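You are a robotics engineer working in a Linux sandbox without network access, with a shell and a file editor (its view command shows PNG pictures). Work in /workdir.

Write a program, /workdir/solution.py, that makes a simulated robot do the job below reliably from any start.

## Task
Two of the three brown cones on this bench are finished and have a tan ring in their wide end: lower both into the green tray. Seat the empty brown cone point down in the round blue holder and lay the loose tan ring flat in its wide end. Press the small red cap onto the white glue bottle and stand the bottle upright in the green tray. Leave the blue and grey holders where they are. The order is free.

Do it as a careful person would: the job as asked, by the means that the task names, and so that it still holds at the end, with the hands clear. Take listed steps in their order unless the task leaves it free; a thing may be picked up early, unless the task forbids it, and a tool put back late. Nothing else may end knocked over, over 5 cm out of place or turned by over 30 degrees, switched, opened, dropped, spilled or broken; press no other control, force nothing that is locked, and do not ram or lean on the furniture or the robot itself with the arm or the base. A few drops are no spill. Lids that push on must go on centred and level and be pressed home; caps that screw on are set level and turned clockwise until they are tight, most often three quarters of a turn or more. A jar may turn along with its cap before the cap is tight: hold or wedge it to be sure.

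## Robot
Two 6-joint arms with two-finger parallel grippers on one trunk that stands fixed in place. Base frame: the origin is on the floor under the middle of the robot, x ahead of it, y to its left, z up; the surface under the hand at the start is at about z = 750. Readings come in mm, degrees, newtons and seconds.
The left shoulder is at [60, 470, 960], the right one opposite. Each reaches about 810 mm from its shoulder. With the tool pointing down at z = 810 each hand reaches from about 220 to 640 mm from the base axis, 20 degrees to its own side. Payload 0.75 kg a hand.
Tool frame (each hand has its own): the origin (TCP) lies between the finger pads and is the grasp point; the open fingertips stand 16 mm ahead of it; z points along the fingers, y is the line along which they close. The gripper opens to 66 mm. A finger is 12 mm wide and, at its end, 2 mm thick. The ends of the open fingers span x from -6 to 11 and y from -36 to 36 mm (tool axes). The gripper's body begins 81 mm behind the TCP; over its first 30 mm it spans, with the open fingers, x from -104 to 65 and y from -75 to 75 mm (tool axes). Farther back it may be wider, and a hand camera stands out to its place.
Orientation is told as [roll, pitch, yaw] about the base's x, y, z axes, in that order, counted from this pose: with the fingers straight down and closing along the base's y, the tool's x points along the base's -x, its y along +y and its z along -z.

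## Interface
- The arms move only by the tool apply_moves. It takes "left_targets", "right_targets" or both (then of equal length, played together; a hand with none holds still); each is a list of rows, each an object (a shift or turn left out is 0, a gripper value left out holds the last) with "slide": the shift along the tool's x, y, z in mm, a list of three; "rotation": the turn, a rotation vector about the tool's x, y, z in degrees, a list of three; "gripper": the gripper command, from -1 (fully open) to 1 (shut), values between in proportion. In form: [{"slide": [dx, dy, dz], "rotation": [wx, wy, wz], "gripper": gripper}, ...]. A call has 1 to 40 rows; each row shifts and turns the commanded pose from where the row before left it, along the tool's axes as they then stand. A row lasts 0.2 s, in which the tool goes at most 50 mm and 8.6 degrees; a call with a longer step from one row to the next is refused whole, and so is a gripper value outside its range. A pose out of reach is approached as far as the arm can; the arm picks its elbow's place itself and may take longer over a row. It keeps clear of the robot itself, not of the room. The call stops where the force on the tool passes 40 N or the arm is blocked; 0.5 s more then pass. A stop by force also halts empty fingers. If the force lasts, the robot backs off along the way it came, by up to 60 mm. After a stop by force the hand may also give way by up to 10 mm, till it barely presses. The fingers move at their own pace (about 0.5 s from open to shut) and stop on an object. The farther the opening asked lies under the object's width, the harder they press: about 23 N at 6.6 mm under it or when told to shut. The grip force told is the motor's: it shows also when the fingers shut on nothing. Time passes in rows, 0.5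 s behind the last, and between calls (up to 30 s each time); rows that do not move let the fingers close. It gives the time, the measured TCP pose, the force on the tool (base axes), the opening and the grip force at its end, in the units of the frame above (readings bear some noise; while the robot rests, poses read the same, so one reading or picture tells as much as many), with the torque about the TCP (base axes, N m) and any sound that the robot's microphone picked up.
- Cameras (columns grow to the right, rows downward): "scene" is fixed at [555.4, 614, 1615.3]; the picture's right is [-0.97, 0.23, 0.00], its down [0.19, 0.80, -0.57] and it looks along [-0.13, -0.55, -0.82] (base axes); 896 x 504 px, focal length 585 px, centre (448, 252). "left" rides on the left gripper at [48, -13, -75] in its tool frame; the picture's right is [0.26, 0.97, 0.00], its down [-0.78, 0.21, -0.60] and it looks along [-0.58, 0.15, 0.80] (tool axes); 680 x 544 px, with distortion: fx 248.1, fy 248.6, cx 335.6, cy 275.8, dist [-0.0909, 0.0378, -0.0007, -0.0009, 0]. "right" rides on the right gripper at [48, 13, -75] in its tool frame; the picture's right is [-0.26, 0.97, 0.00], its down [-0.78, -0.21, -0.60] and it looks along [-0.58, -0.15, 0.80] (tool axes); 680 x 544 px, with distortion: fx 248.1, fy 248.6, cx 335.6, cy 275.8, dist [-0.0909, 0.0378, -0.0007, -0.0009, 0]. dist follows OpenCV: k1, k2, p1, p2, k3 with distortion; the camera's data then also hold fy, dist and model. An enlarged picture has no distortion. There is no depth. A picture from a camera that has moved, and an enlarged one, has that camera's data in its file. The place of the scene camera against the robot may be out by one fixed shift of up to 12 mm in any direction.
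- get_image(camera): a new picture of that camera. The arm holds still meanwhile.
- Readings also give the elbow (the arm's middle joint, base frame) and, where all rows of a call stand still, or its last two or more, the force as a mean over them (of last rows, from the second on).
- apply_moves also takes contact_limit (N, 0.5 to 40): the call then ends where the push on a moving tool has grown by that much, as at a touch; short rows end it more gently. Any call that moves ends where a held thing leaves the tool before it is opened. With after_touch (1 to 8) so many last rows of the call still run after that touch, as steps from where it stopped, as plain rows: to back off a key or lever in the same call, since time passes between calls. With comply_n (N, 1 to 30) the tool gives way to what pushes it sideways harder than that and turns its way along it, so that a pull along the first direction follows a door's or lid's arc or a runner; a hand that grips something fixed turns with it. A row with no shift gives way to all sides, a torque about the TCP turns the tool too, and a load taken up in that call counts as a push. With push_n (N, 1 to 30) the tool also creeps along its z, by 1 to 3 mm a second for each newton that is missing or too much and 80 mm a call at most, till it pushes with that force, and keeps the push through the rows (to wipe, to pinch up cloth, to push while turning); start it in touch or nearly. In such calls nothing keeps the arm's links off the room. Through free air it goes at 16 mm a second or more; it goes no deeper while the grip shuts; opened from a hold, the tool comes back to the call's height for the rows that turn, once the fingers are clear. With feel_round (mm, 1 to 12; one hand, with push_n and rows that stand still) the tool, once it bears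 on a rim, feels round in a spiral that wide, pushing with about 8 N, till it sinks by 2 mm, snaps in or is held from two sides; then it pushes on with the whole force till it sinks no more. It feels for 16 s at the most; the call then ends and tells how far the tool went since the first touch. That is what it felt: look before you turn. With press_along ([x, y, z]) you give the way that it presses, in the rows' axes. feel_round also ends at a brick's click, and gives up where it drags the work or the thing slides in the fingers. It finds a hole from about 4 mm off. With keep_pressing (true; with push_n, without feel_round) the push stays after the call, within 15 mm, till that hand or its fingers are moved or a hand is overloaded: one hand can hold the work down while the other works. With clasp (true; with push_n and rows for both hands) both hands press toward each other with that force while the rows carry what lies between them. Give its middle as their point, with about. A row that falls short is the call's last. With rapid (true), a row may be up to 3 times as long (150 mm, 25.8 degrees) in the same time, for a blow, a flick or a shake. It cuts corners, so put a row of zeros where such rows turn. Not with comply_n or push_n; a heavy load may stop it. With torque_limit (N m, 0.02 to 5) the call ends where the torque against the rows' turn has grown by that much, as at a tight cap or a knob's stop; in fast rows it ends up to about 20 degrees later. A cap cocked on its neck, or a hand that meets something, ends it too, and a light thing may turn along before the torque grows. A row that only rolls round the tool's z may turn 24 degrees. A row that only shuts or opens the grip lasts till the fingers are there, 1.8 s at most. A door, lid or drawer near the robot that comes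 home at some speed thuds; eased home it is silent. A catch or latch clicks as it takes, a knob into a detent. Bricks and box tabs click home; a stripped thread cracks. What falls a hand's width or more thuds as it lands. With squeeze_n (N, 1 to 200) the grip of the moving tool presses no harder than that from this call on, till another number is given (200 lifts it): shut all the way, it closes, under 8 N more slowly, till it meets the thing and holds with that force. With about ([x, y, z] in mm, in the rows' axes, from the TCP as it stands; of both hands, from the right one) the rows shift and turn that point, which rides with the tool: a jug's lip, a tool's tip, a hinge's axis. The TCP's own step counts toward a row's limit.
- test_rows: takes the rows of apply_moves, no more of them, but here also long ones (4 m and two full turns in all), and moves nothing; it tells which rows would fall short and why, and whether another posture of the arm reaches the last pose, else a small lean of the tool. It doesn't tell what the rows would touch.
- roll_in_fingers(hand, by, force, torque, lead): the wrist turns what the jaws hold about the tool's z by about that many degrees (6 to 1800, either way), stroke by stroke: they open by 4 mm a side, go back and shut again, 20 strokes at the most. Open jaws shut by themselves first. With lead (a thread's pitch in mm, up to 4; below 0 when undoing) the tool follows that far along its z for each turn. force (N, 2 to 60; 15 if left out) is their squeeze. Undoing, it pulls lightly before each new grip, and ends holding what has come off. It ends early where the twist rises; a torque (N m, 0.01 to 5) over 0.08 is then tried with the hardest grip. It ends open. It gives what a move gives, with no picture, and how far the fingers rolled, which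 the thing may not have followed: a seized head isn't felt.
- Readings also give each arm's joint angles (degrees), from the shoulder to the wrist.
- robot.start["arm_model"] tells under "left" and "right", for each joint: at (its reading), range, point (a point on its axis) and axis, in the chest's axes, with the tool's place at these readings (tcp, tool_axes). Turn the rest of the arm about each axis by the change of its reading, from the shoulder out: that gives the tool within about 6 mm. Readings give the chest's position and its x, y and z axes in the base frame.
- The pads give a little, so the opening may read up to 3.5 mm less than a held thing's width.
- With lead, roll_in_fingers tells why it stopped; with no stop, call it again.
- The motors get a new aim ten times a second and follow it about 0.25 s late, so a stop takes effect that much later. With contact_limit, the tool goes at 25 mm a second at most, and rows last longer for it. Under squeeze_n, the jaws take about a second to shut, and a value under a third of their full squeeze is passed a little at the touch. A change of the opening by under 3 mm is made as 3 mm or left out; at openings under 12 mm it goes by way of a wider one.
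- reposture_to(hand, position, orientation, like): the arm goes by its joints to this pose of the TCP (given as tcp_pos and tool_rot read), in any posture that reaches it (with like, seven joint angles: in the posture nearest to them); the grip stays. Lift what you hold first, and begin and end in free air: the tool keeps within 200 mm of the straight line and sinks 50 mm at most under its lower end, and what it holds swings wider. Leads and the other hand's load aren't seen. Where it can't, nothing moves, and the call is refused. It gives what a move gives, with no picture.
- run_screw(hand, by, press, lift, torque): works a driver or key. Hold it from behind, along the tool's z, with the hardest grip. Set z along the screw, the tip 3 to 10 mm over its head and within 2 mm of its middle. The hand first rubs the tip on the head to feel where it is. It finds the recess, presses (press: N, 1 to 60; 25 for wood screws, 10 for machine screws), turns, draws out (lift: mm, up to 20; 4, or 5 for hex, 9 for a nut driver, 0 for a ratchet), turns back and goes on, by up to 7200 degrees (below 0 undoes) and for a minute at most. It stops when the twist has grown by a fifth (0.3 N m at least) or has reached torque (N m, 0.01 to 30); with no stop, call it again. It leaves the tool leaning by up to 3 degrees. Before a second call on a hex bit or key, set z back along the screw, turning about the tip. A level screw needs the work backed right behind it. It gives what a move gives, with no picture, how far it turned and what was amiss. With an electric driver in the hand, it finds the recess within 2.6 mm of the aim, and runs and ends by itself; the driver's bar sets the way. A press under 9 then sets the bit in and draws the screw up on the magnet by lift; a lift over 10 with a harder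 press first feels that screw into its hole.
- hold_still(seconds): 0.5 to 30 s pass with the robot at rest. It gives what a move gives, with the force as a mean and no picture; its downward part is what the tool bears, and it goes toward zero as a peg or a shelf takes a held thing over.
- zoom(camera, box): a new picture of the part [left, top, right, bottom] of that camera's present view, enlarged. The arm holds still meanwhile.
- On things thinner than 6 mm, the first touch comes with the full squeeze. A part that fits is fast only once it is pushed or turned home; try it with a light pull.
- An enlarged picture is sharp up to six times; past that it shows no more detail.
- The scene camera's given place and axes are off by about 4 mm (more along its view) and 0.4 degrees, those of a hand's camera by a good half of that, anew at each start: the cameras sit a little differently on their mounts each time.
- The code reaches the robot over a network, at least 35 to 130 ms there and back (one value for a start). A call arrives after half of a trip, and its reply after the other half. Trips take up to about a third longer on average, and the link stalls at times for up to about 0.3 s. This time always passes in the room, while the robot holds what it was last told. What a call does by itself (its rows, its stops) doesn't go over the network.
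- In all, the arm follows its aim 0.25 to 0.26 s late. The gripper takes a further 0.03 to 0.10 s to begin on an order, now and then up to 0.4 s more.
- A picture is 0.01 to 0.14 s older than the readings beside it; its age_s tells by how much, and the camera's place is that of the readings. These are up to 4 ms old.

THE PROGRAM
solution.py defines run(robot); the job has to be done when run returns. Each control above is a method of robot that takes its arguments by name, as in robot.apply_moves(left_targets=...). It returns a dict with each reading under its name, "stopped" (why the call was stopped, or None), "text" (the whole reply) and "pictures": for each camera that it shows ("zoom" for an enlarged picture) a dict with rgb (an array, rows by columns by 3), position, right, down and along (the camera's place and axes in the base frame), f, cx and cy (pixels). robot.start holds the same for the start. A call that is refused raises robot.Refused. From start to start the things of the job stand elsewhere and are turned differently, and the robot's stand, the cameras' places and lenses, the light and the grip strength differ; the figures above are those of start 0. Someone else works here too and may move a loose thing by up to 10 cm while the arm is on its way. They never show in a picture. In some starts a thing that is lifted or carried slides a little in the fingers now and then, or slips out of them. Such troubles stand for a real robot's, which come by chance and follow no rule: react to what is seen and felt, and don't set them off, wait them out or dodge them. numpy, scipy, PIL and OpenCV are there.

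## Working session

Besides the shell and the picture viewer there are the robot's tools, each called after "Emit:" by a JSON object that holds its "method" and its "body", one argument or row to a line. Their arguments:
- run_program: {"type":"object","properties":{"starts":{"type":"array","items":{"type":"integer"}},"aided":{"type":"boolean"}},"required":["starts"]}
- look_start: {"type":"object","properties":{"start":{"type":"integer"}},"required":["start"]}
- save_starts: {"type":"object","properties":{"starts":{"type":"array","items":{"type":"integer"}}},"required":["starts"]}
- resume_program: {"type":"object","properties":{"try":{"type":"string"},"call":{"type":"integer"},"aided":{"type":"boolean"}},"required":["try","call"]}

Start 0 reads:
t: 0.0
left_tcp_pos: [331.8, 255.8, 1083.9]
left_tool_rot: [0.5, 0.4, -0.2]
left_force: [-0.3, 0.5, -0.1]
left_torque: [-0.01, 0.04, 0.0]
left_opening: 66.0
left_gripper_force: 0.0
left_joint angles: [38.3, -2.0, 0.0, 87.8, -0.1, 94.8, 38.1]
left_elbow: [98.0, 439.9, 1261.9]
right_tcp_pos: [348.5, -62.6, 1007.7]
right_tool_rot: [-0.7, 0.4, 0.0]
right_force: [0.4, -0.8, -0.2]
right_torque: [0.0, 0.0, 0.05]
right_opening: 66.0
right_gripper_force: 0.2
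right_joint angles: [54.7, 30.3, 0.0, 56.3, 0.0, 94.3, 54.6]
right_elbow: [176.9, -305.0, 1188.9]
chest position: [-0.1, -0.2, 960.0]
chest axes: [[1.0, 0.0, 0.0], [0.0, 1.0, 0.0], [0.0, 0.0, 1.0]]
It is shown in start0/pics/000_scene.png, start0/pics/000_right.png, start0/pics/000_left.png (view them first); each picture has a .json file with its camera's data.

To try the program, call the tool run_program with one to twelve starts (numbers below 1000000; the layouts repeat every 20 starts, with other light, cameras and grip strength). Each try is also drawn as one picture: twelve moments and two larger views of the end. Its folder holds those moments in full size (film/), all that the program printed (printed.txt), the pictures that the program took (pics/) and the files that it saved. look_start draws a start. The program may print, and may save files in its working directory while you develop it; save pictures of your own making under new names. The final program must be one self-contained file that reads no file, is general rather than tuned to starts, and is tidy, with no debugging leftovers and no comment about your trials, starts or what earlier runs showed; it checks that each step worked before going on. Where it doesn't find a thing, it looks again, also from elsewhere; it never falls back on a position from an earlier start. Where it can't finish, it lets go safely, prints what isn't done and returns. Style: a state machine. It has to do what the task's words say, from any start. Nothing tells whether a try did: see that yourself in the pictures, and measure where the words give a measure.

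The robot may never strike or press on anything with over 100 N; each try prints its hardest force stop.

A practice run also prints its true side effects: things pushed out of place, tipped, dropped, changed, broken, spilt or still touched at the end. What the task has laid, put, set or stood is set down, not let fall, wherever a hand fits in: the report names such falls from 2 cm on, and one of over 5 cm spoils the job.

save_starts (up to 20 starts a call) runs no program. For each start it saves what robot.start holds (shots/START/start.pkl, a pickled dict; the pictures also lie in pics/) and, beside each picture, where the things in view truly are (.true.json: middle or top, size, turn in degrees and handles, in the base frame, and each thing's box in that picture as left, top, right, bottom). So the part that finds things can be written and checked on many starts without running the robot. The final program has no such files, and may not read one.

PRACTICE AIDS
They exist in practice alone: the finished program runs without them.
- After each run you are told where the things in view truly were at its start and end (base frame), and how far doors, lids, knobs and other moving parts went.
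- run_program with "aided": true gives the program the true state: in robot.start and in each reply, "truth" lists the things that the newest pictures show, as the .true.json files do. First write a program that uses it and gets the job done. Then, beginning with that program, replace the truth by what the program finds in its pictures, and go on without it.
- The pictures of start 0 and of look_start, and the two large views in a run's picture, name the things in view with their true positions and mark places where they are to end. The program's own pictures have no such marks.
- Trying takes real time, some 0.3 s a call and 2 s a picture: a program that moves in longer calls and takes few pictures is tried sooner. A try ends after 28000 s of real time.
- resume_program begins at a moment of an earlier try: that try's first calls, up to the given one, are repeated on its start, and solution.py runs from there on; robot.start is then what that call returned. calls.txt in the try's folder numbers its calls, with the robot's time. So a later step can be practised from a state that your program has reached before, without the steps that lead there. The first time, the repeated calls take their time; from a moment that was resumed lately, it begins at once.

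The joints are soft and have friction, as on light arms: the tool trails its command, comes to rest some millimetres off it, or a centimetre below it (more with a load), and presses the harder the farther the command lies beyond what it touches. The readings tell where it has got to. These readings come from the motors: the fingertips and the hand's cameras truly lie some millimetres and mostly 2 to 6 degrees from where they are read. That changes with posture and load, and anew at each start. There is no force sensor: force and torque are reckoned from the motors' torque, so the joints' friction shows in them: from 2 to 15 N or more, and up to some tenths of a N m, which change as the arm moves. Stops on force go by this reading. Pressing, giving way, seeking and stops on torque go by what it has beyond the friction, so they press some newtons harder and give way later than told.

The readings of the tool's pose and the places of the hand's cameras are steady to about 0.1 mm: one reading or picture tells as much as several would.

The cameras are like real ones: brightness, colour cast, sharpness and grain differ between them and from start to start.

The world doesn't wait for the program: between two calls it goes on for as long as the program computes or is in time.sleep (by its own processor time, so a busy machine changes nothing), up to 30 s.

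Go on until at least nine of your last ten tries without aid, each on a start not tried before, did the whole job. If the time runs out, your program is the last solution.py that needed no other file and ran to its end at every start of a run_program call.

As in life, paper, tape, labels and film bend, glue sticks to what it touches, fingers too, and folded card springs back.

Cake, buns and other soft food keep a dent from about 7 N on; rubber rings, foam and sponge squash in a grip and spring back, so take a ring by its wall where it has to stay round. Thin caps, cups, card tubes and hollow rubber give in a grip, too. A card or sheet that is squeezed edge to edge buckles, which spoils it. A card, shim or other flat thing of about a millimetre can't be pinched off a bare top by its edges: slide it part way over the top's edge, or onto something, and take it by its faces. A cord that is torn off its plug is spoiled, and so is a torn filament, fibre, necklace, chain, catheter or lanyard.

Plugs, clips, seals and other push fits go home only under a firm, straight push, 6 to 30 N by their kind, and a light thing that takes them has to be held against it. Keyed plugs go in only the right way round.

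```bash
cd /workdir; ls -laR . | head -50; cat start0/pics/*.json; nproc; python3 -c "import cv2, scipy, numpy; print(cv2.__version__, scipy.__version__, numpy.__version__)"
```

```text
.:
total 16
drwxr-xr-x  4 agent agent 4096 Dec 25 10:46 .
drwxr-xr-x 22 root  root  4096 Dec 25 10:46 ..
drwxr-xr-x  2 agent agent 4096 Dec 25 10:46 pics
drwxr-xr-x  3 agent agent 4096 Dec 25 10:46 start0

./pics:
total 8
drwxr-xr-x 2 agent agent 4096 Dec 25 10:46 .
drwxr-xr-x 4 agent agent 4096 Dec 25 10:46 ..

./start0:
total 12
drwxr-xr-x 3 agent agent 4096 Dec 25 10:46 .
drwxr-xr-x 4 agent agent 4096 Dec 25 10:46 ..
drwxr-xr-x 2 agent agent 4096 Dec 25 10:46 pics

./start0/pics:
total 1552
drwxr-xr-x 2 agent agent   4096 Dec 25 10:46 .
drwxr-xr-x 3 agent agent   4096 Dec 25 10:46 ..
-rw-r--r-- 1 agent agent    276 Jan  1  1970 000_left.json
-rw-r--r-- 1 agent agent 515032 Jan  1  1970 000_left.png
-rw-r--r-- 1 agent agent    275 Jan  1  1970 000_right.json
-rw-r--r-- 1 agent agent 403906 Jan  1  1970 000_right.png
-rw-r--r-- 1 agent agent    196 Jan  1  1970 000_scene.json
-rw-r--r-- 1 agent agent 643744 Jan  1  1970 000_scene.png
{"position": [283.7, 242.9, 1159.0], "right": [-0.2517, 0.9677, 0.0103], "down": [0.7806, 0.1967, 0.5934], "along": [0.5722, 0.1574, -0.8048], "f": 248.1, "cx": 335.6, "cy": 275.8, "fy": 248.6, "dist": [-0.0909, 0.0378, -0.0007, -0.0009, 0], "model": "radial", "age_s": 0.072}{"position": [301.9, -50.3, 1082.0], "right": [0.2569, 0.9663, -0.0123], "down": [0.78, -0.1999, 0.5931], "along": [0.5706, -0.162, -0.8051], "f": 248.1, "cx": 335.6, "cy": 275.8, "fy": 248.6, "dist": [-0.0909, 0.0378, -0.0007, -0.0009, 0], "model": "radial", "age_s": 0.079}{"position": [555.4, 614.0, 1615.3], "right": [-0.9726, 0.2325, 0.0], "down": [0.1914, 0.8008, -0.5675], "along":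 [-0.1319, -0.5519, -0.8234], "f": 585.1, "cx": 448.0, "cy": 252.0, "age_s": 0.065}2
4.12.0 1.16.1 2.3.5
```

View /workdir/start0/pics/000_scene.png

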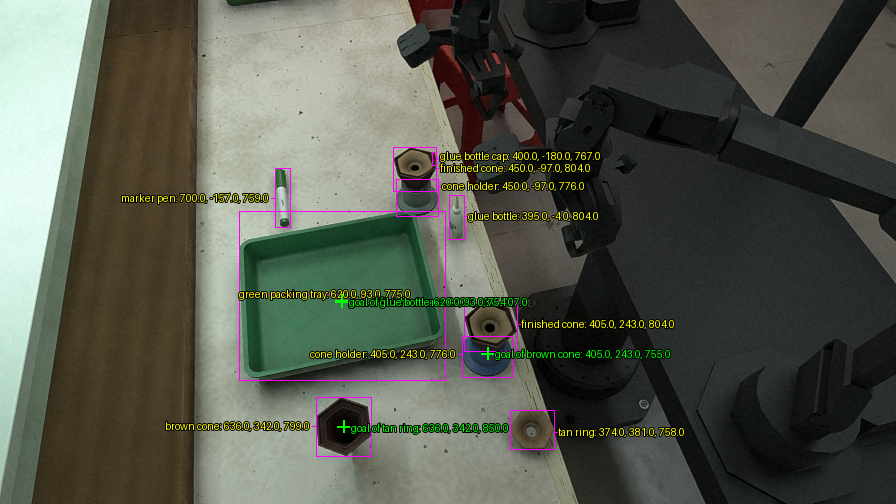

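View /workdir/start0/pics/000_right.png

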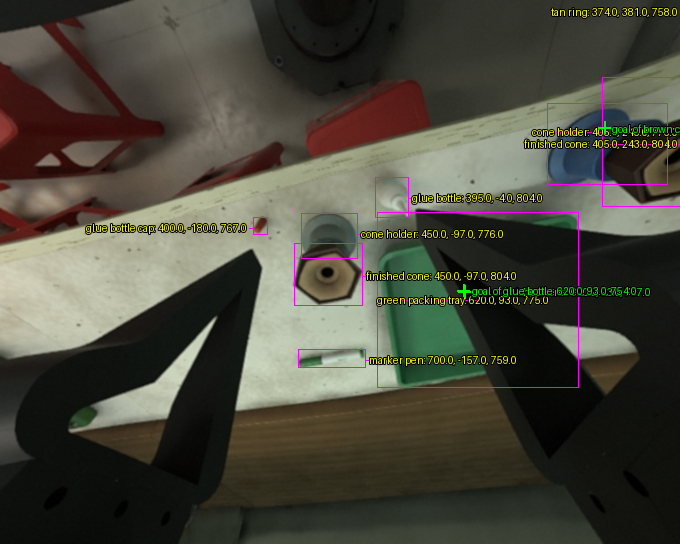

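View /workdir/start0/pics/000_left.png

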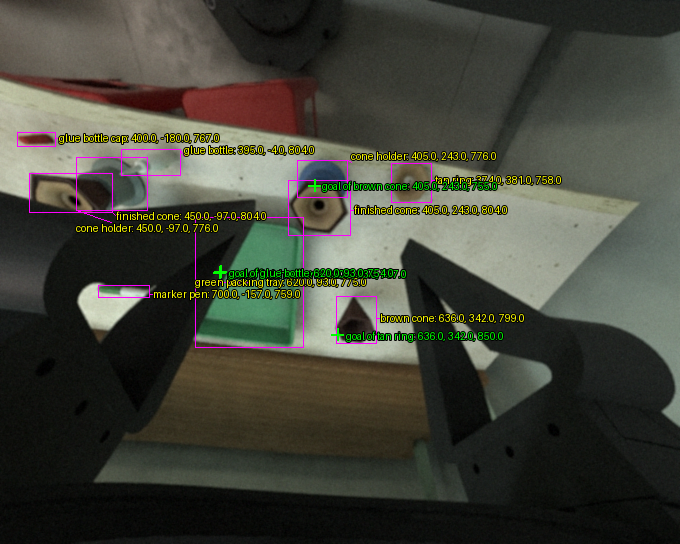

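Emit:
{"method": "save_starts", "body": {
  "starts": [0,1,2,3,4,5,6,7,8,9,10,11,12,13,14,15,16,17,18,19]
}}

```text
shots/0: start.pkl, pics/000_scene.true.json, pics/000_right.true.json, pics/000_left.true.json
shots/1: start.pkl, pics/000_scene.true.json, pics/000_right.true.json, pics/000_left.true.json
shots/2: start.pkl, pics/000_scene.true.json, pics/000_right.true.json, pics/000_left.true.json
shots/3: start.pkl, pics/000_scene.true.json, pics/000_right.true.json, pics/000_left.true.json
shots/4: start.pkl, pics/000_scene.true.json, pics/000_right.true.json, pics/000_left.true.json
shots/5: start.pkl, pics/000_scene.true.json, pics/000_right.true.json, pics/000_left.true.json
shots/6: start.pkl, pics/000_scene.true.json, pics/000_right.true.json, pics/000_left.true.json
shots/7: start.pkl, pics/000_scene.true.json, pics/000_right.true.json, pics/000_left.true.json
shots/8: start.pkl, pics/000_scene.true.json, pics/000_right.true.json, pics/000_left.true.json
shots/9: start.pkl, pics/000_scene.true.json, pics/000_right.true.json, pics/000_left.true.json
shots/10: start.pkl, pics/000_scene.true.json, pics/000_right.true.json, pics/000_left.true.json
shots/11: start.pkl, pics/000_scene.true.json, pics/000_right.true.json, pics/000_left.true.json
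shots/12: start.pkl, pics/000_scene.true.json, pics/000_right.true.json, pics/000_left.true.json
shots/13: start.pkl, pics/000_scene.true.json, pics/000_right.true.json, pics/000_left.true.json
shots/14: start.pkl, pics/000_scene.true.json, pics/000_right.true.json, pics/000_left.true.json
shots/15: start.pkl, pics/000_scene.true.json, pics/000_right.true.json, pics/000_left.true.json
shots/16: start.pkl, pics/000_scene.true.json, pics/000_right.true.json, pics/000_left.true.json
shots/17: start.pkl, pics/000_scene.true.json, pics/000_right.true.json, pics/000_left.true.json
shots/18: start.pkl, pics/000_scene.true.json, pics/000_right.true.json, pics/000_left.true.json
shots/19: start.pkl, pics/000_scene.true.json, pics/000_right.true.json, pics/000_left.true.json
```

```bash
cd /workdir; ls -R shots/0; cat shots/0/pics/000_scene.true.json; echo; python3 -c "
import pickle
d=pickle.load(open('shots/0/start.pkl','rb'))
for k,v in d.items():
    if k=='pictures':
        for c,p in v.items(): print(c,{a:(b if a!='rgb' else b.shape) for a,b in p.items()})
    else: print(k,repr(v))
"
```

```text
shots/0:
pics
start.pkl

shots/0/pics:
000_left.json
000_left.png
000_left.true.json
000_right.json
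000_right.png
000_right.true.json
000_scene.json
000_scene.png
000_scene.true.json
{"time_s": 0.0, "things": [{"name": "finished cone", "centre": [405.0, 243.0, 804.0], "size": [82.0, 71.0, 99.0], "yaw": -90.0, "tilt": 0, "foot_top_z": [754.0, 853.0], "box": [464, 301, 517, 351]}, {"name": "green packing tray", "centre": [620.0, 93.0, 775.0], "size": [250.0, 300.0, 50.0], "yaw": -90.0, "tilt": 0, "foot_top_z": [750.0, 800.0], "box": [239, 211, 445, 380]}, {"name": "finished cone", "centre": [450.0, -97.0, 804.0], "size": [82.0, 71.0, 99.0], "yaw": -90.0, "tilt": 0, "foot_top_z": [754.0, 853.0], "box": [393, 147, 436, 191]}, {"name": "brown cone", "centre": [636.0, 342.0, 799.0], "size": [82.0, 71.0, 99.0], "yaw": -152.0, "tilt": 0, "foot_top_z": [750.0, 849.0], "box": [316, 397, 371, 456]}, {"name": "blue cone holder", "top": [405.0, 243.0, 755.0], "size": [36.0, 36.0], "yaw": -90.0}, {"name": "tan ring", "centre": [374.0, 381.0, 758.0], "size": [67.0, 58.0, 16.0], "yaw": -14.0, "tilt": 0, "foot_top_z": [750.0, 766.0], "box": [510, 410, 554, 449]}, {"name": "glue bottle", "centre": [395.0, -4.0, 804.0], "size": [34.0, 23.0, 108.0], "yaw": 101.0, "tilt": 0, "foot_top_z": [750.0, 858.0], "box": [449, 195, 464, 239]}, {"name": "green packing tray", "top": [620.0, 93.0, 754.0], "size": [228.0, 278.0], "yaw": -90.0}, {"name": "cone holder", "centre": [450.0, -97.0, 776.0], "size": [84.0, 80.0, 52.0], "yaw": -90.0, "tilt": 0, "foot_top_z": [750.0, 802.0], "box": [396, 179, 438, 216]}, {"name": "glue bottle cap", "centre": [400.0, -180.0, 767.0], "size": [15.0, 15.0, 34.0], "yaw": -90.0, "tilt": 0, "foot_top_z": [750.0, 784.0], "box": [432, 152, 436, 165]}, {"name": "cone holder", "centre": [405.0, 243.0, 776.0], "size": [84.0, 80.0, 52.0], "yaw": -90.0, "tilt": 0, "foot_top_z":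 [750.0, 802.0], "box": [462, 336, 512, 377]}, {"name": "marker pen", "centre": [700.0, -157.0, 759.0], "size": [135.0, 20.0, 18.0], "yaw": -90.0, "tilt": 0, "foot_top_z": [750.0, 768.0], "box": [275, 168, 290, 227]}]}
stopped None
text 't: 0.0\nleft_tcp_pos: [331.8, 255.8, 1083.9]\nleft_tool_rot: [0.5, 0.4, -0.2]\nleft_force: [-0.3, 0.5, -0.1]\nleft_torque: [-0.01, 0.04, 0.0]\nleft_opening: 66.0\nleft_gripper_force: 0.0\nleft_joint angles: [38.3, -2.0, 0.0, 87.8, -0.1, 94.8, 38.1]\nleft_elbow: [98.0, 439.9, 1261.9]\nright_tcp_pos: [348.5, -62.6, 1007.7]\nright_tool_rot: [-0.7, 0.4, 0.0]\nright_force: [0.4, -0.8, -0.2]\nright_torque: [0.0, 0.0, 0.05]\nright_opening: 66.0\nright_gripper_force: 0.2\nright_joint angles: [54.7, 30.3, 0.0, 56.3, 0.0, 94.3, 54.6]\nright_elbow: [176.9, -305.0, 1188.9]\nchest position: [-0.1, -0.2, 960.0]\nchest axes: [[1.0, 0.0, 0.0], [0.0, 1.0, 0.0], [0.0, 0.0, 1.0]]'
t 0.0
left_tcp_pos [331.8, 255.8, 1083.9]
left_tool_rot [0.5, 0.4, -0.2]
left_force [-0.3, 0.5, -0.1]
left_torque [-0.01, 0.04, 0.0]
left_opening 66.0
left_gripper_force 0.0
left_joint angles [38.3, -2.0, 0.0, 87.8, -0.1, 94.8, 38.1]
left_elbow [98.0, 439.9, 1261.9]
right_tcp_pos [348.5, -62.6, 1007.7]
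right_tool_rot [-0.7, 0.4, 0.0]
right_force [0.4, -0.8, -0.2]
right_torque [0.0, 0.0, 0.05]
right_opening 66.0
right_gripper_force 0.2
right_joint angles [54.7, 30.3, 0.0, 56.3, 0.0, 94.3, 54.6]
right_elbow [176.9, -305.0, 1188.9]
chest position [-0.1, -0.2, 960.0]
chest axes [[1.0, 0.0, 0.0], [0.0, 1.0, 0.0], [0.0, 0.0, 1.0]]
scene {'position': array([ 555.4,  614. , 1615.3]), 'right': array([-0.9726,  0.2325,  0.    ]), 'down': array([ 0.1914,  0.8008, -0.5675]), 'along': array([-0.1319, -0.5519, -0.8234]), 'f': 585.1, 'cx': 448.0, 'cy': 252.0, 'age_s': 0.065, 'rgb': (504, 896, 3)}
right {'position': array([ 301.9,  -50.3, 1082. ]), 'right': array([ 0.2569,  0.9663, -0.0123]), 'down': array([ 0.78  , -0.1999,  0.5931]), 'along': array([ 0.5706, -0.162 , -0.8051]), 'f': 248.1, 'cx': 335.6, 'cy': 275.8, 'fy': 248.6, 'dist': array([-0.0909,  0.0378, -0.0007, -0.0009,  0.    ]), 'model': 'radial', 'age_s': 0.079, 'rgb': (544, 680, 3)}
left {'position': array([ 283.7,  242.9, 1159. ]), 'right': array([-0.2517,  0.9677,  0.0103]), 'down': array([0.7806, 0.1967, 0.5934]), 'along': array([ 0.5722,  0.1574, -0.8048]), 'f': 248.1, 'cx': 335.6, 'cy': 275.8, 'fy': 248.6, 'dist': array([-0.0909,  0.0378, -0.0007, -0.0009,  0.    ]), 'model': 'radial', 'age_s': 0.072, 'rgb': (544, 680, 3)}
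arm_model {'left': {'at': [38.3, -2.03, 0.0, 87.85, -0.09, 94.8, 38.05], 'range': [[-175.0, 175.0], [-104.0, 70.0], [0.0, 0.0], [2.0, 178.0], [-175.0, 175.0], [-105.0, 126.0], [-175.0, 175.0]], 'point': [[60.0, 470.0, -48.0], [60.0, 470.0, 0.0], [60.0, 470.0, 0.0], [98.4, 439.7, 301.9], [254.9, 316.1, 316.5], [333.2, 254.2, 323.8], [332.4, 255.1, 219.0]], 'axis': [[0.0, 0.0, -1.0], [0.6198, 0.7847, 0.0], [0.0, 0.0, 0.0], [0.6198, 0.7847, 0.0], [-0.7827, 0.6182, -0.0729], [0.6197, 0.7848, 0.0015], [0.0076, -0.0079, 0.9999]], 'slides': [False, False, False, False, False, False, False], 'tcp': [331.7, 255.8, 124.0], 'tool_axes': [[-1.0, 0.0034, 0.0068], [0.0035, 1.0, 0.0079], [-0.0068, 0.0079, -0.9999]]}, 'right': {'at': [54.68, 30.25, 0.0, 56.3, 0.0, 94.29, 54.64], 'range': [[-175.0, 175.0], [-104.0, 70.0], [0.0, 0.0], [2.0, 178.0], [-175.0, 175.0], [-105.0, 126.0], [-175.0, 175.0]], 'point': [[60.0, -470.0, -48.1], [60.0, -470.0, 0.0], [60.0, -470.0, 0.0], [177.1, -304.7, 229.2], [292.6, -141.8, 241.2], [350.3, -60.4, 247.2], [349.4, -61.7, 142.5]], 'axis': [[0.0, 0.0, 1.0], [-0.8159, 0.5782, 0.0], [0.0, 0.0, 0.0], [-0.8159, 0.5782, 0.0], [0.5771, 0.8144, 0.0601], [-0.8159, 0.5782, -0.0001], [-0.0085, -0.0121, -0.9999]], 'slides': [False, False, False, False, False, False, False], 'tcp': [348.7, -62.8, 47.5], 'tool_axes': [[-1.0, 0.0003, 0.0077], [0.0002, 0.9999, -0.0121], [-0.0077, -0.0121, -0.9999]]}}
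```

```bash
cd /workdir; cat > tab.py <<'E'
import json,pickle
for s in range(20):
    th={}
    seen={}
    for c in ['scene','left','right']:
        for t in json.load(open(f'shots/{s}/pics/000_{c}.true.json'))['things']:
            k=(t['name'],tuple(t.get('centre',t.get('top'))))
            th[k]=t; seen.setdefault(k,[]).append(c[0])
    d=pickle.load(open(f'shots/{s}/start.pkl','rb'))
    print('==',s,'L',d['left_tcp_pos'],'R',d['right_tcp_pos'],'cam',d['pictures']['scene']['position'],d['pictures']['scene']['along'],d['pictures']['scene']['f'], d['chest position'])
    for k in sorted(th):
        t=th[k]
        if 'centre' in t: print('   ',t['name'],t['centre'],t['size'],t['yaw'],t['tilt'],t['foot_top_z'],''.join(seen[k]))
        elif 'blue' in t['name']: print('   ',t['name'],t['top'])
E
python3 tab.py
```

```text
== 0 L [331.8, 255.8, 1083.9] R [348.5, -62.6, 1007.7] cam [ 555.4  614.  1615.3] [-0.1319 -0.5519 -0.8234] 585.1 [-0.1, -0.2, 960.0]
    blue cone holder [405.0, 243.0, 755.0]
    brown cone [636.0, 342.0, 799.0] [82.0, 71.0, 99.0] -152.0 0 [750.0, 849.0] slr
    cone holder [405.0, 243.0, 776.0] [84.0, 80.0, 52.0] -90.0 0 [750.0, 802.0] slr
    cone holder [450.0, -97.0, 776.0] [84.0, 80.0, 52.0] -90.0 0 [750.0, 802.0] slr
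    finished cone [405.0, 243.0, 804.0] [82.0, 71.0, 99.0] -90.0 0 [754.0, 853.0] slr
    finished cone [450.0, -97.0, 804.0] [82.0, 71.0, 99.0] -90.0 0 [754.0, 853.0] slr
    glue bottle [395.0, -4.0, 804.0] [34.0, 23.0, 108.0] 101.0 0 [750.0, 858.0] slr
    glue bottle cap [400.0, -180.0, 767.0] [15.0, 15.0, 34.0] -90.0 0 [750.0, 784.0] slr
    green packing tray [620.0, 93.0, 775.0] [250.0, 300.0, 50.0] -90.0 0 [750.0, 800.0] slr
    marker pen [700.0, -157.0, 759.0] [135.0, 20.0, 18.0] -90.0 0 [750.0, 768.0] slr
    tan ring [374.0, 381.0, 758.0] [67.0, 58.0, 16.0] -14.0 0 [750.0, 766.0] slr
== 1 L [436.4, 274.3, 1008.9] R [337.1, -107.3, 1008.6] cam [1075.3  803.9 1566.7] [-0.5725 -0.6097 -0.5482] 692.4 [-0.1, -0.2, 960.1]
    blue cone holder [355.0, 148.0, 755.0]
    brown cone [610.0, 248.0, 799.0] [82.0, 71.0, 99.0] 164.0 0 [750.0, 849.0] slr
    cone holder [355.0, 148.0, 776.0] [84.0, 80.0, 52.0] -90.0 0 [750.0, 802.0] slr
    cone holder [400.0, -192.0, 776.0] [84.0, 80.0, 52.0] -90.0 0 [750.0, 802.0] slr
    finished cone [355.0, 148.0, 804.0] [82.0, 71.0, 99.0] -90.0 0 [754.0, 853.0] slr
    finished cone [400.0, -192.0, 804.0] [82.0, 71.0, 99.0] -90.0 0 [754.0, 853.0] slr
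    glue bottle [335.0, -43.0, 804.0] [34.0, 23.0, 108.0] 91.0 0 [750.0, 858.0] slr
    glue bottle cap [350.0, 70.0, 767.0] [15.0, 15.0, 34.0] -90.0 0 [750.0, 784.0] slr
    green packing tray [570.0, -2.0, 775.0] [250.0, 300.0, 50.0] -90.0 0 [750.0, 800.0] slr
    marker pen [650.0, -252.0, 759.0] [135.0, 20.0, 18.0] -90.0 0 [750.0, 768.0] slr
    tan ring [399.0, 305.0, 758.0] [67.0, 58.0, 16.0] -82.0 0 [750.0, 766.0] slr
== 2 L [342.0, 91.2, 1033.9] R [308.4, -174.7, 1061.7] cam [ 667.8  514.1 1493.9] [-0.2909 -0.6335 -0.717 ] 686.2 [-0.1, -0.2, 959.9]
    blue cone holder [375.0, 50.0, 755.0]
    brown cone [661.0, 100.0, 799.0] [82.0, 71.0, 99.0] -93.0 0 [750.0, 849.0] slr
    cone holder [375.0, 50.0, 776.0] [84.0, 80.0, 52.0] -90.0 0 [750.0, 802.0] slr
    cone holder [420.0, -290.0, 776.0] [84.0, 80.0, 52.0] -90.0 0 [750.0, 802.0] slr
    finished cone [375.0, 50.0, 804.0] [82.0, 71.0, 99.0] -90.0 0 [754.0, 853.0] slr
    finished cone [420.0, -290.0, 804.0] [82.0, 71.0, 99.0] -90.0 0 [754.0, 853.0] slr
    glue bottle [406.0, -74.0, 804.0] [34.0, 23.0, 108.0] -22.0 0 [750.0, 858.0] slr
    glue bottle cap [400.0, -180.0, 767.0] [15.0, 15.0, 34.0] -90.0 0 [750.0, 784.0] slr
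    green packing tray [590.0, -100.0, 775.0] [250.0, 300.0, 50.0] -90.0 0 [750.0, 800.0] slr
    tan ring [419.0, 186.0, 758.0] [67.0, 58.0, 16.0] -63.0 0 [750.0, 766.0] slr
== 3 L [270.4, 105.8, 1062.7] R [364.5, -204.2, 1008.9] cam [ 492.3  689.2 1883.5] [-0.0362 -0.5594 -0.8281] 692.4 [-0.1, -0.0, 960.1]
    blue cone holder [405.0, 16.0, 755.0]
    brown cone [497.0, 139.0, 799.0] [82.0, 71.0, 99.0] -68.0 0 [750.0, 849.0] slr
    cone holder [405.0, 16.0, 776.0] [84.0, 80.0, 52.0] -90.0 0 [750.0, 802.0] slr
    cone holder [450.0, -324.0, 776.0] [84.0, 80.0, 52.0] -90.0 0 [750.0, 802.0] slr
    finished cone [405.0, 16.0, 804.0] [82.0, 71.0, 99.0] -90.0 0 [754.0, 853.0] slr
    finished cone [450.0, -324.0, 804.0] [82.0, 71.0, 99.0] -90.0 0 [754.0, 853.0] slr
    glue bottle [400.0, -219.0, 804.0] [34.0, 23.0, 108.0] -179.0 0 [750.0, 858.0] slr
    glue bottle cap [400.0, -80.0, 767.0] [15.0, 15.0, 34.0] -90.0 0 [750.0, 784.0] slr
    green packing tray [620.0, -134.0, 775.0] [250.0, 300.0, 50.0] -90.0 0 [750.0, 800.0] slr
    tan ring [384.0, 232.0, 758.0] [67.0, 58.0, 16.0] 37.0 0 [750.0, 766.0] slr
== 4 L [351.5, 42.7, 1007.2] R [282.2, -213.9, 1128.0] cam [ 547.5  434.9 1542.6] [-0.0989 -0.6438 -0.7587] 570.1 [0.1, -0.1, 960.1]
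    blue cone holder [405.0, -87.0, 755.0]
    brown cone [568.0, 49.0, 799.0] [82.0, 71.0, 99.0] -82.0 0 [750.0, 849.0] slr
    cone holder [405.0, -87.0, 776.0] [84.0, 80.0, 52.0] -90.0 0 [750.0, 802.0] slr
    finished cone [405.0, -87.0, 804.0] [82.0, 71.0, 99.0] -90.0 0 [754.0, 853.0] slr
    finished cone [450.0, -427.0, 804.0] [82.0, 71.0, 99.0] -90.0 0 [754.0, 853.0] slr
    glue bottle [400.0, -315.0, 804.0] [34.0, 23.0, 108.0] -90.0 0 [750.0, 858.0] slr
    glue bottle cap [400.0, -180.0, 767.0] [15.0, 15.0, 34.0] -90.0 0 [750.0, 784.0] slr
    green packing tray [649.0, -215.0, 775.0] [250.0, 300.0, 50.0] 178.0 0 [750.0, 800.0] slr
    tan ring [421.0, 118.0, 758.0] [67.0, 58.0, 16.0] -143.0 0 [750.0, 766.0] slr
== 5 L [339.9, 98.5, 1008.1] R [310.7, -170.7, 1107.2] cam [ 237.9 -684.6 1408.9] [ 0.253   0.7309 -0.6339] 662.4 [0.0, 0.2, 960.1]
    blue cone holder [405.0, 17.0, 755.0]
    brown cone [634.0, 114.0, 799.0] [82.0, 71.0, 99.0] -46.0 0 [750.0, 849.0] slr
    cone holder [405.0, 17.0, 776.0] [84.0, 80.0, 52.0] -90.0 0 [750.0, 802.0] slr
    cone holder [450.0, -323.0, 776.0] [84.0, 80.0, 52.0] -90.0 0 [750.0, 802.0] slr
    finished cone [405.0, 17.0, 804.0] [82.0, 71.0, 99.0] -90.0 0 [754.0, 853.0] slr
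    finished cone [450.0, -323.0, 804.0] [82.0, 71.0, 99.0] -90.0 0 [754.0, 853.0] slr
    glue bottle [422.0, -131.0, 804.0] [34.0, 23.0, 108.0] 122.0 0 [750.0, 858.0] slr
    glue bottle cap [400.0, -180.0, 767.0] [15.0, 15.0, 34.0] -90.0 0 [750.0, 784.0] slr
    green packing tray [629.0, -96.0, 775.0] [250.0, 300.0, 50.0] 91.0 0 [750.0, 800.0] slr
    tan ring [444.0, 261.0, 758.0] [67.0, 58.0, 16.0] 122.0 0 [750.0, 766.0] slr
== 6 L [312.3, 167.9, 1081.3] R [270.3, -106.8, 1065.7] cam [ 723.3 -489.5 1563.3] [-0.3469  0.4949 -0.7967] 531.0 [0.0, -0.1, 959.8]
    blue cone holder [405.0, 82.0, 755.0]
    brown cone [623.0, 177.0, 799.0] [82.0, 71.0, 99.0] -112.0 0 [750.0, 849.0] slr
    cone holder [405.0, 82.0, 776.0] [84.0, 80.0, 52.0] -90.0 0 [750.0, 802.0] slr
    cone holder [450.0, -258.0, 776.0] [84.0, 80.0, 52.0] -90.0 0 [750.0, 802.0] slr
    finished cone [405.0, 82.0, 804.0] [82.0, 71.0, 99.0] -90.0 0 [754.0, 853.0] slr
    finished cone [450.0, -258.0, 804.0] [82.0, 71.0, 99.0] -90.0 0 [754.0, 853.0] slr
    glue bottle [384.0, -118.0, 804.0] [34.0, 23.0, 108.0] -94.0 0 [750.0, 858.0] slr
    glue bottle cap [400.0, -180.0, 767.0] [15.0, 15.0, 34.0] -90.0 0 [750.0, 784.0] slr
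    green packing tray [620.0, -53.0, 775.0] [250.0, 300.0, 50.0] 93.0 0 [750.0, 800.0] slr
    tan ring [422.0, 302.0, 758.0] [67.0, 58.0, 16.0] 133.0 0 [750.0, 766.0] slr
== 7 L [329.4, 131.2, 1033.3] R [365.0, -203.8, 1009.2] cam [ 734.8 -486.8 1601.5] [-0.2896  0.4613 -0.8387] 552.5 [0.0, 0.0, 960.1]
    blue cone holder [405.0, 23.0, 755.0]
    brown cone [598.0, 111.0, 799.0] [82.0, 71.0, 99.0] 98.0 0 [750.0, 849.0] slr
    cone holder [405.0, 23.0, 776.0] [84.0, 80.0, 52.0] -90.0 0 [750.0, 802.0] slr
    cone holder [450.0, -317.0, 776.0] [84.0, 80.0, 52.0] -90.0 0 [750.0, 802.0] slr
    finished cone [405.0, 23.0, 804.0] [82.0, 71.0, 99.0] -90.0 0 [754.0, 853.0] slr
    finished cone [450.0, -317.0, 804.0] [82.0, 71.0, 99.0] -90.0 0 [754.0, 853.0] slr
    glue bottle [424.0, -154.0, 804.0] [34.0, 23.0, 108.0] -108.0 0 [750.0, 858.0] slr
    glue bottle cap [400.0, -80.0, 767.0] [15.0, 15.0, 34.0] -90.0 0 [750.0, 784.0] slr
    green packing tray [620.0, -127.0, 775.0] [250.0, 300.0, 50.0] -90.0 0 [750.0, 800.0] slr
    tan ring [481.0, 235.0, 758.0] [67.0, 58.0, 16.0] -14.0 0 [750.0, 766.0] slr
== 8 L [326.0, 138.8, 1059.7] R [321.0, -148.0, 1039.8] cam [ 433.2 -613.3 1496.6] [-0.0022  0.6835 -0.7299] 677.6 [-0.1, -0.1, 960.0]
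    blue cone holder [405.0, 85.0, 755.0]
    brown cone [620.0, 152.0, 799.0] [82.0, 71.0, 99.0] 131.0 0 [750.0, 849.0] slr
    cone holder [405.0, 85.0, 776.0] [84.0, 80.0, 52.0] -90.0 0 [750.0, 802.0] slr
    cone holder [450.0, -255.0, 776.0] [84.0, 80.0, 52.0] -90.0 0 [750.0, 802.0] slr
    finished cone [405.0, 85.0, 804.0] [82.0, 71.0, 99.0] -90.0 0 [754.0, 853.0] slr
    finished cone [450.0, -255.0, 804.0] [82.0, 71.0, 99.0] -90.0 0 [754.0, 853.0] slr
    glue bottle [392.0, -78.0, 804.0] [34.0, 23.0, 108.0] -3.0 0 [750.0, 858.0] slr
    glue bottle cap [400.0, 20.0, 767.0] [15.0, 15.0, 34.0] -90.0 0 [750.0, 784.0] slr
    green packing tray [620.0, -65.0, 775.0] [250.0, 300.0, 50.0] -90.0 0 [750.0, 800.0] slr
    tan ring [496.0, 321.0, 758.0] [67.0, 58.0, 16.0] 116.0 0 [750.0, 766.0] slr
== 9 L [327.8, 134.5, 1039.9] R [389.3, -216.0, 1030.6] cam [ 653.7  488.4 1581.9] [-0.2186 -0.529  -0.82  ] 670.7 [-0.1, 0.1, 960.0]
    blue cone holder [405.0, 58.0, 755.0]
    brown cone [634.0, 95.0, 799.0] [82.0, 71.0, 99.0] 172.0 0 [750.0, 849.0] slr
    cone holder [405.0, 58.0, 776.0] [84.0, 80.0, 52.0] -90.0 0 [750.0, 802.0] slr
    cone holder [450.0, -282.0, 776.0] [84.0, 80.0, 52.0] -90.0 0 [750.0, 802.0] slr
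    finished cone [405.0, 58.0, 804.0] [82.0, 71.0, 99.0] -90.0 0 [754.0, 853.0] slr
    finished cone [450.0, -282.0, 804.0] [82.0, 71.0, 99.0] -90.0 0 [754.0, 853.0] slr
    glue bottle [377.0, -29.0, 804.0] [34.0, 23.0, 108.0] 74.0 0 [750.0, 858.0] slr
    glue bottle cap [400.0, -130.0, 767.0] [15.0, 15.0, 34.0] -90.0 0 [750.0, 784.0] slr
    green packing tray [620.0, -92.0, 775.0] [250.0, 300.0, 50.0] -90.0 0 [750.0, 800.0] slr
    marker pen [700.0, -342.0, 759.0] [135.0, 20.0, 18.0] -90.0 0 [750.0, 768.0] slr
    tan ring [515.0, 237.0, 758.0] [67.0, 58.0, 16.0] 153.0 0 [750.0, 766.0] slr
== 10 L [353.7, 223.6, 1080.2] R [337.0, -109.7, 1008.4] cam [1024.5   60.3 1513. ] [-0.7301  0.017  -0.6831] 675.5 [-0.2, -0.1, 959.8]
    blue cone holder [355.0, 164.0, 755.0]
    brown cone [598.0, 223.0, 799.0] [82.0, 71.0, 99.0] 106.0 0 [750.0, 849.0] slr
    cone holder [355.0, 164.0, 776.0] [84.0, 80.0, 52.0] -90.0 0 [750.0, 802.0] slr
    cone holder [400.0, -176.0, 776.0] [84.0, 80.0, 52.0] -90.0 0 [750.0, 802.0] slr
    finished cone [355.0, 164.0, 804.0] [82.0, 71.0, 99.0] -90.0 0 [754.0, 853.0] slr
    finished cone [400.0, -176.0, 804.0] [82.0, 71.0, 99.0] -90.0 0 [754.0, 853.0] slr
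    glue bottle [346.0, -66.0, 804.0] [34.0, 23.0, 108.0] -72.0 0 [750.0, 858.0] slr
    glue bottle cap [350.0, 70.0, 767.0] [15.0, 15.0, 34.0] -90.0 0 [750.0, 784.0] slr
    green packing tray [570.0, 14.0, 775.0] [250.0, 300.0, 50.0] -90.0 0 [750.0, 800.0] slr
    marker pen [650.0, -236.0, 759.0] [135.0, 20.0, 18.0] -90.0 0 [750.0, 768.0] slr
    tan ring [425.0, 358.0, 758.0] [67.0, 58.0, 16.0] 122.0 0 [750.0, 766.0] slr
== 11 L [368.1, 199.0, 1037.5] R [349.1, -54.9, 1007.8] cam [ 539.3 -574.1 1460.7] [-0.0516  0.7218 -0.6902] 688.1 [0.1, -0.0, 959.9]
    blue cone holder [355.0, 147.0, 755.0]
    brown cone [543.0, 250.0, 799.0] [82.0, 71.0, 99.0] -45.0 0 [750.0, 849.0] slr
    cone holder [355.0, 147.0, 776.0] [84.0, 80.0, 52.0] -90.0 0 [750.0, 802.0] slr
    cone holder [400.0, -193.0, 776.0] [84.0, 80.0, 52.0] -90.0 0 [750.0, 802.0] slr
    finished cone [355.0, 147.0, 804.0] [82.0, 71.0, 99.0] -90.0 0 [754.0, 853.0] slr
    finished cone [400.0, -193.0, 804.0] [82.0, 71.0, 99.0] -90.0 0 [754.0, 853.0] slr
    glue bottle [329.0, -59.0, 804.0] [34.0, 23.0, 108.0] -147.0 0 [750.0, 858.0] slr
    glue bottle cap [350.0, 70.0, 767.0] [15.0, 15.0, 34.0] -90.0 0 [750.0, 784.0] slr
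    green packing tray [570.0, -3.0, 775.0] [250.0, 300.0, 50.0] -90.0 0 [750.0, 800.0] slr
    marker pen [650.0, -253.0, 759.0] [135.0, 20.0, 18.0] -90.0 0 [750.0, 768.0] slr
    tan ring [460.0, 373.0, 758.0] [67.0, 58.0, 16.0] -15.0 0 [750.0, 766.0] slr
== 12 L [300.3, 187.7, 1129.2] R [278.0, -80.9, 1081.9] cam [ 507.9  726.6 1392.2] [-0.1475 -0.7781 -0.6106] 676.2 [-0.1, -0.0, 960.1]
    blue cone holder [355.0, 168.0, 755.0]
    brown cone [635.0, 237.0, 799.0] [82.0, 71.0, 99.0] 94.0 0 [750.0, 849.0] slr
    cone holder [355.0, 168.0, 776.0] [84.0, 80.0, 52.0] -90.0 0 [750.0, 802.0] slr
    cone holder [400.0, -172.0, 776.0] [84.0, 80.0, 52.0] -90.0 0 [750.0, 802.0] slr
    finished cone [355.0, 168.0, 804.0] [82.0, 71.0, 99.0] -90.0 0 [754.0, 853.0] slr
    finished cone [400.0, -172.0, 804.0] [82.0, 71.0, 99.0] -90.0 0 [754.0, 853.0] slr
    glue bottle [341.0, -2.0, 804.0] [34.0, 23.0, 108.0] -112.0 0 [750.0, 858.0] slr
    glue bottle cap [350.0, 70.0, 767.0] [15.0, 15.0, 34.0] -90.0 0 [750.0, 784.0] slr
    green packing tray [570.0, 18.0, 775.0] [250.0, 300.0, 50.0] -90.0 0 [750.0, 800.0] slr
    tan ring [349.0, 270.0, 758.0] [67.0, 58.0, 16.0] 103.0 0 [750.0, 766.0] slr
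== 13 L [275.6, 91.0, 1075.6] R [307.2, -176.6, 1116.7] cam [ 788.2 -694.9 1455.7] [-0.3712  0.636  -0.6765] 543.4 [-0.1, 0.1, 960.0]
    blue cone holder [405.0, -9.0, 755.0]
    brown cone [525.0, 48.0, 799.0] [82.0, 71.0, 99.0] 14.0 0 [750.0, 849.0] slr
    cone holder [405.0, -9.0, 776.0] [84.0, 80.0, 52.0] -90.0 0 [750.0, 802.0] slr
    cone holder [450.0, -349.0, 776.0] [84.0, 80.0, 52.0] -90.0 0 [750.0, 802.0] slr
    finished cone [405.0, -9.0, 804.0] [82.0, 71.0, 99.0] -90.0 0 [754.0, 853.0] slr
    finished cone [450.0, -349.0, 804.0] [82.0, 71.0, 99.0] -90.0 0 [754.0, 853.0] slr
    glue bottle [425.0, -248.0, 804.0] [34.0, 23.0, 108.0] 137.0 0 [750.0, 858.0] slr
    glue bottle cap [400.0, -80.0, 767.0] [15.0, 15.0, 34.0] -90.0 0 [750.0, 784.0] slr
    green packing tray [667.0, -147.0, 775.0] [250.0, 300.0, 50.0] -86.0 0 [750.0, 800.0] slr
    tan ring [390.0, 196.0, 758.0] [67.0, 58.0, 16.0] 135.0 0 [750.0, 766.0] slr
== 14 L [308.6, 174.5, 1066.6] R [282.1, -66.7, 1061.3] cam [ 453.9  901.2 1758.2] [-0.0566 -0.6736 -0.737 ] 692.4 [0.1, 0.0, 960.0]
    blue cone holder [355.0, 167.0, 755.0]
    brown cone [541.0, 254.0, 799.0] [82.0, 71.0, 99.0] -177.0 0 [750.0, 849.0] slr
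    cone holder [355.0, 167.0, 776.0] [84.0, 80.0, 52.0] -90.0 0 [750.0, 802.0] slr
    cone holder [400.0, -173.0, 776.0] [84.0, 80.0, 52.0] -90.0 0 [750.0, 802.0] slr
    finished cone [355.0, 167.0, 804.0] [82.0, 71.0, 99.0] -90.0 0 [754.0, 853.0] slr
    finished cone [400.0, -173.0, 804.0] [82.0, 71.0, 99.0] -90.0 0 [754.0, 853.0] slr
    glue bottle [332.0, 17.0, 804.0] [34.0, 23.0, 108.0] 33.0 0 [750.0, 858.0] slr
    glue bottle cap [350.0, 70.0, 767.0] [15.0, 15.0, 34.0] -90.0 0 [750.0, 784.0] slr
    green packing tray [570.0, 17.0, 775.0] [250.0, 300.0, 50.0] -90.0 0 [750.0, 800.0] slr
    tan ring [327.0, 286.0, 758.0] [67.0, 58.0, 16.0] -162.0 0 [750.0, 766.0] slr
== 15 L [325.8, 139.4, 1036.7] R [327.4, -134.5, 1009.5] cam [ 312.5  673.4 1363.2] [ 0.087  -0.8122 -0.5768] 589.8 [0.1, -0.0, 960.1]
    blue cone holder [405.0, 49.0, 755.0]
    brown cone [561.0, 96.0, 799.0] [82.0, 71.0, 99.0] -24.0 0 [750.0, 849.0] slr
    cone holder [405.0, 49.0, 776.0] [84.0, 80.0, 52.0] -90.0 0 [750.0, 802.0] slr
    cone holder [450.0, -291.0, 776.0] [84.0, 80.0, 52.0] -90.0 0 [750.0, 802.0] slr
    finished cone [405.0, 49.0, 804.0] [82.0, 71.0, 99.0] -90.0 0 [754.0, 853.0] slr
    finished cone [450.0, -291.0, 804.0] [82.0, 71.0, 99.0] -90.0 0 [754.0, 853.0] slr
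    glue bottle [393.0, -68.0, 804.0] [34.0, 23.0, 108.0] 17.0 0 [750.0, 858.0] slr
    glue bottle cap [400.0, -130.0, 767.0] [15.0, 15.0, 34.0] -90.0 0 [750.0, 784.0] slr
    green packing tray [620.0, -101.0, 775.0] [250.0, 300.0, 50.0] -90.0 0 [750.0, 800.0] slr
    tan ring [523.0, 227.0, 758.0] [67.0, 58.0, 16.0] -167.0 0 [750.0, 766.0] slr
== 16 L [339.2, 103.3, 1038.1] R [383.8, -221.5, 1009.0] cam [ 616.4  523.6 1589.7] [-0.1889 -0.5723 -0.798 ] 550.9 [0.1, 0.0, 960.1]
    blue cone holder [405.0, 48.0, 755.0]
    brown cone [589.0, 148.0, 799.0] [82.0, 71.0, 99.0] 6.0 0 [750.0, 849.0] slr
    cone holder [405.0, 48.0, 776.0] [84.0, 80.0, 52.0] -90.0 0 [750.0, 802.0] slr
    cone holder [450.0, -292.0, 776.0] [84.0, 80.0, 52.0] -90.0 0 [750.0, 802.0] slr
    finished cone [405.0, 48.0, 804.0] [82.0, 71.0, 99.0] -90.0 0 [754.0, 853.0] slr
    finished cone [450.0, -292.0, 804.0] [82.0, 71.0, 99.0] -90.0 0 [754.0, 853.0] slr
    glue bottle [406.0, -200.0, 804.0] [34.0, 23.0, 108.0] -148.0 0 [750.0, 858.0] slr
    glue bottle cap [400.0, -130.0, 767.0] [15.0, 15.0, 34.0] -90.0 0 [750.0, 784.0] slr
    green packing tray [620.0, -102.0, 775.0] [250.0, 300.0, 50.0] -90.0 0 [750.0, 800.0] slr
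    marker pen [700.0, -352.0, 759.0] [135.0, 20.0, 18.0] -90.0 0 [750.0, 768.0] slr
    tan ring [461.0, 285.0, 758.0] [67.0, 58.0, 16.0] -58.0 0 [750.0, 766.0] slr
== 17 L [313.5, 164.2, 1059.0] R [341.1, -93.3, 1007.8] cam [ 585.9  519.2 1584.4] [-0.2154 -0.5214 -0.8257] 620.3 [0.0, 0.1, 959.8]
    blue cone holder [355.0, 166.0, 755.0]
    brown cone [630.0, 207.0, 799.0] [82.0, 71.0, 99.0] -106.0 0 [750.0, 849.0] slr
    cone holder [355.0, 166.0, 776.0] [84.0, 80.0, 52.0] -90.0 0 [750.0, 802.0] slr
    cone holder [400.0, -174.0, 776.0] [84.0, 80.0, 52.0] -90.0 0 [750.0, 802.0] slr
    finished cone [355.0, 166.0, 804.0] [82.0, 71.0, 99.0] -90.0 0 [754.0, 853.0] slr
    finished cone [400.0, -174.0, 804.0] [82.0, 71.0, 99.0] -90.0 0 [754.0, 853.0] slr
    glue bottle [362.0, -62.0, 804.0] [34.0, 23.0, 108.0] 133.0 0 [750.0, 858.0] slr
    glue bottle cap [350.0, 70.0, 767.0] [15.0, 15.0, 34.0] -90.0 0 [750.0, 784.0] slr
    green packing tray [570.0, 16.0, 775.0] [250.0, 300.0, 50.0] -90.0 0 [750.0, 800.0] slr
    marker pen [650.0, -234.0, 759.0] [135.0, 20.0, 18.0] -90.0 0 [750.0, 768.0] slr
    tan ring [518.0, 274.0, 758.0] [67.0, 58.0, 16.0] 171.0 0 [750.0, 766.0] slr
== 18 L [340.8, 96.6, 1007.8] R [320.5, -151.3, 1040.7] cam [ 730.6  389.8 1636.1] [-0.2781 -0.474  -0.8355] 599.6 [-0.0, -0.2, 960.1]
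    blue cone holder [374.0, 50.0, 755.0]
    brown cone [525.0, 157.0, 799.0] [82.0, 71.0, 99.0] -128.0 0 [750.0, 849.0] slr
    cone holder [374.0, 50.0, 776.0] [84.0, 80.0, 52.0] -90.0 0 [750.0, 802.0] slr
    cone holder [419.0, -290.0, 776.0] [84.0, 80.0, 52.0] -90.0 0 [750.0, 802.0] slr
    finished cone [374.0, 50.0, 804.0] [82.0, 71.0, 99.0] -90.0 0 [754.0, 853.0] slr
    finished cone [419.0, -290.0, 804.0] [82.0, 71.0, 99.0] -90.0 0 [754.0, 853.0] slr
    glue bottle [378.0, -125.0, 804.0] [34.0, 23.0, 108.0] 121.0 0 [750.0, 858.0] slr
    glue bottle cap [400.0, -180.0, 767.0] [15.0, 15.0, 34.0] -90.0 0 [750.0, 784.0] slr
    green packing tray [589.0, -100.0, 775.0] [250.0, 300.0, 50.0] -90.0 0 [750.0, 800.0] slr
    tan ring [416.0, 296.0, 758.0] [67.0, 58.0, 16.0] 102.0 0 [750.0, 766.0] slr
== 19 L [328.8, 131.8, 1008.8] R [375.3, -184.9, 1008.6] cam [1101.3  627.6 1687. ] [-0.5448 -0.5104 -0.6654] 692.4 [0.0, -0.1, 960.0]
    blue cone holder [405.0, 65.0, 755.0]
    brown cone [674.0, 119.0, 799.0] [82.0, 71.0, 99.0] -123.0 0 [750.0, 849.0] slr
    cone holder [405.0, 65.0, 776.0] [84.0, 80.0, 52.0] -90.0 0 [750.0, 802.0] slr
    cone holder [450.0, -275.0, 776.0] [84.0, 80.0, 52.0] -90.0 0 [750.0, 802.0] slr
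    finished cone [405.0, 65.0, 804.0] [82.0, 71.0, 99.0] -90.0 0 [754.0, 853.0] slr
    finished cone [450.0, -275.0, 804.0] [82.0, 71.0, 99.0] -90.0 0 [754.0, 853.0] slr
    glue bottle [380.0, -59.0, 804.0] [34.0, 23.0, 108.0] -46.0 0 [750.0, 858.0] slr
    glue bottle cap [400.0, -130.0, 767.0] [15.0, 15.0, 34.0] -90.0 0 [750.0, 784.0] slr
    green packing tray [620.0, -85.0, 775.0] [250.0, 300.0, 50.0] -90.0 0 [750.0, 800.0] slr
    marker pen [700.0, -335.0, 759.0] [135.0, 20.0, 18.0] -90.0 0 [750.0, 768.0] slr
    tan ring [509.0, 225.0, 758.0] [67.0, 58.0, 16.0] -170.0 0 [750.0, 766.0] slr
```

```bash
cd /workdir; python3 -c "
from PIL import Image
for g in range(5):
    W=Image.new('RGB',(896*2,504*2))
    for i in range(4):
        W.paste(Image.open(f'shots/{g*4+i}/pics/000_scene.png'),((i%2)*896,(i//2)*504))
    W.save(f'pics/sc{g}.png')
"
```

```text
(no output)
```

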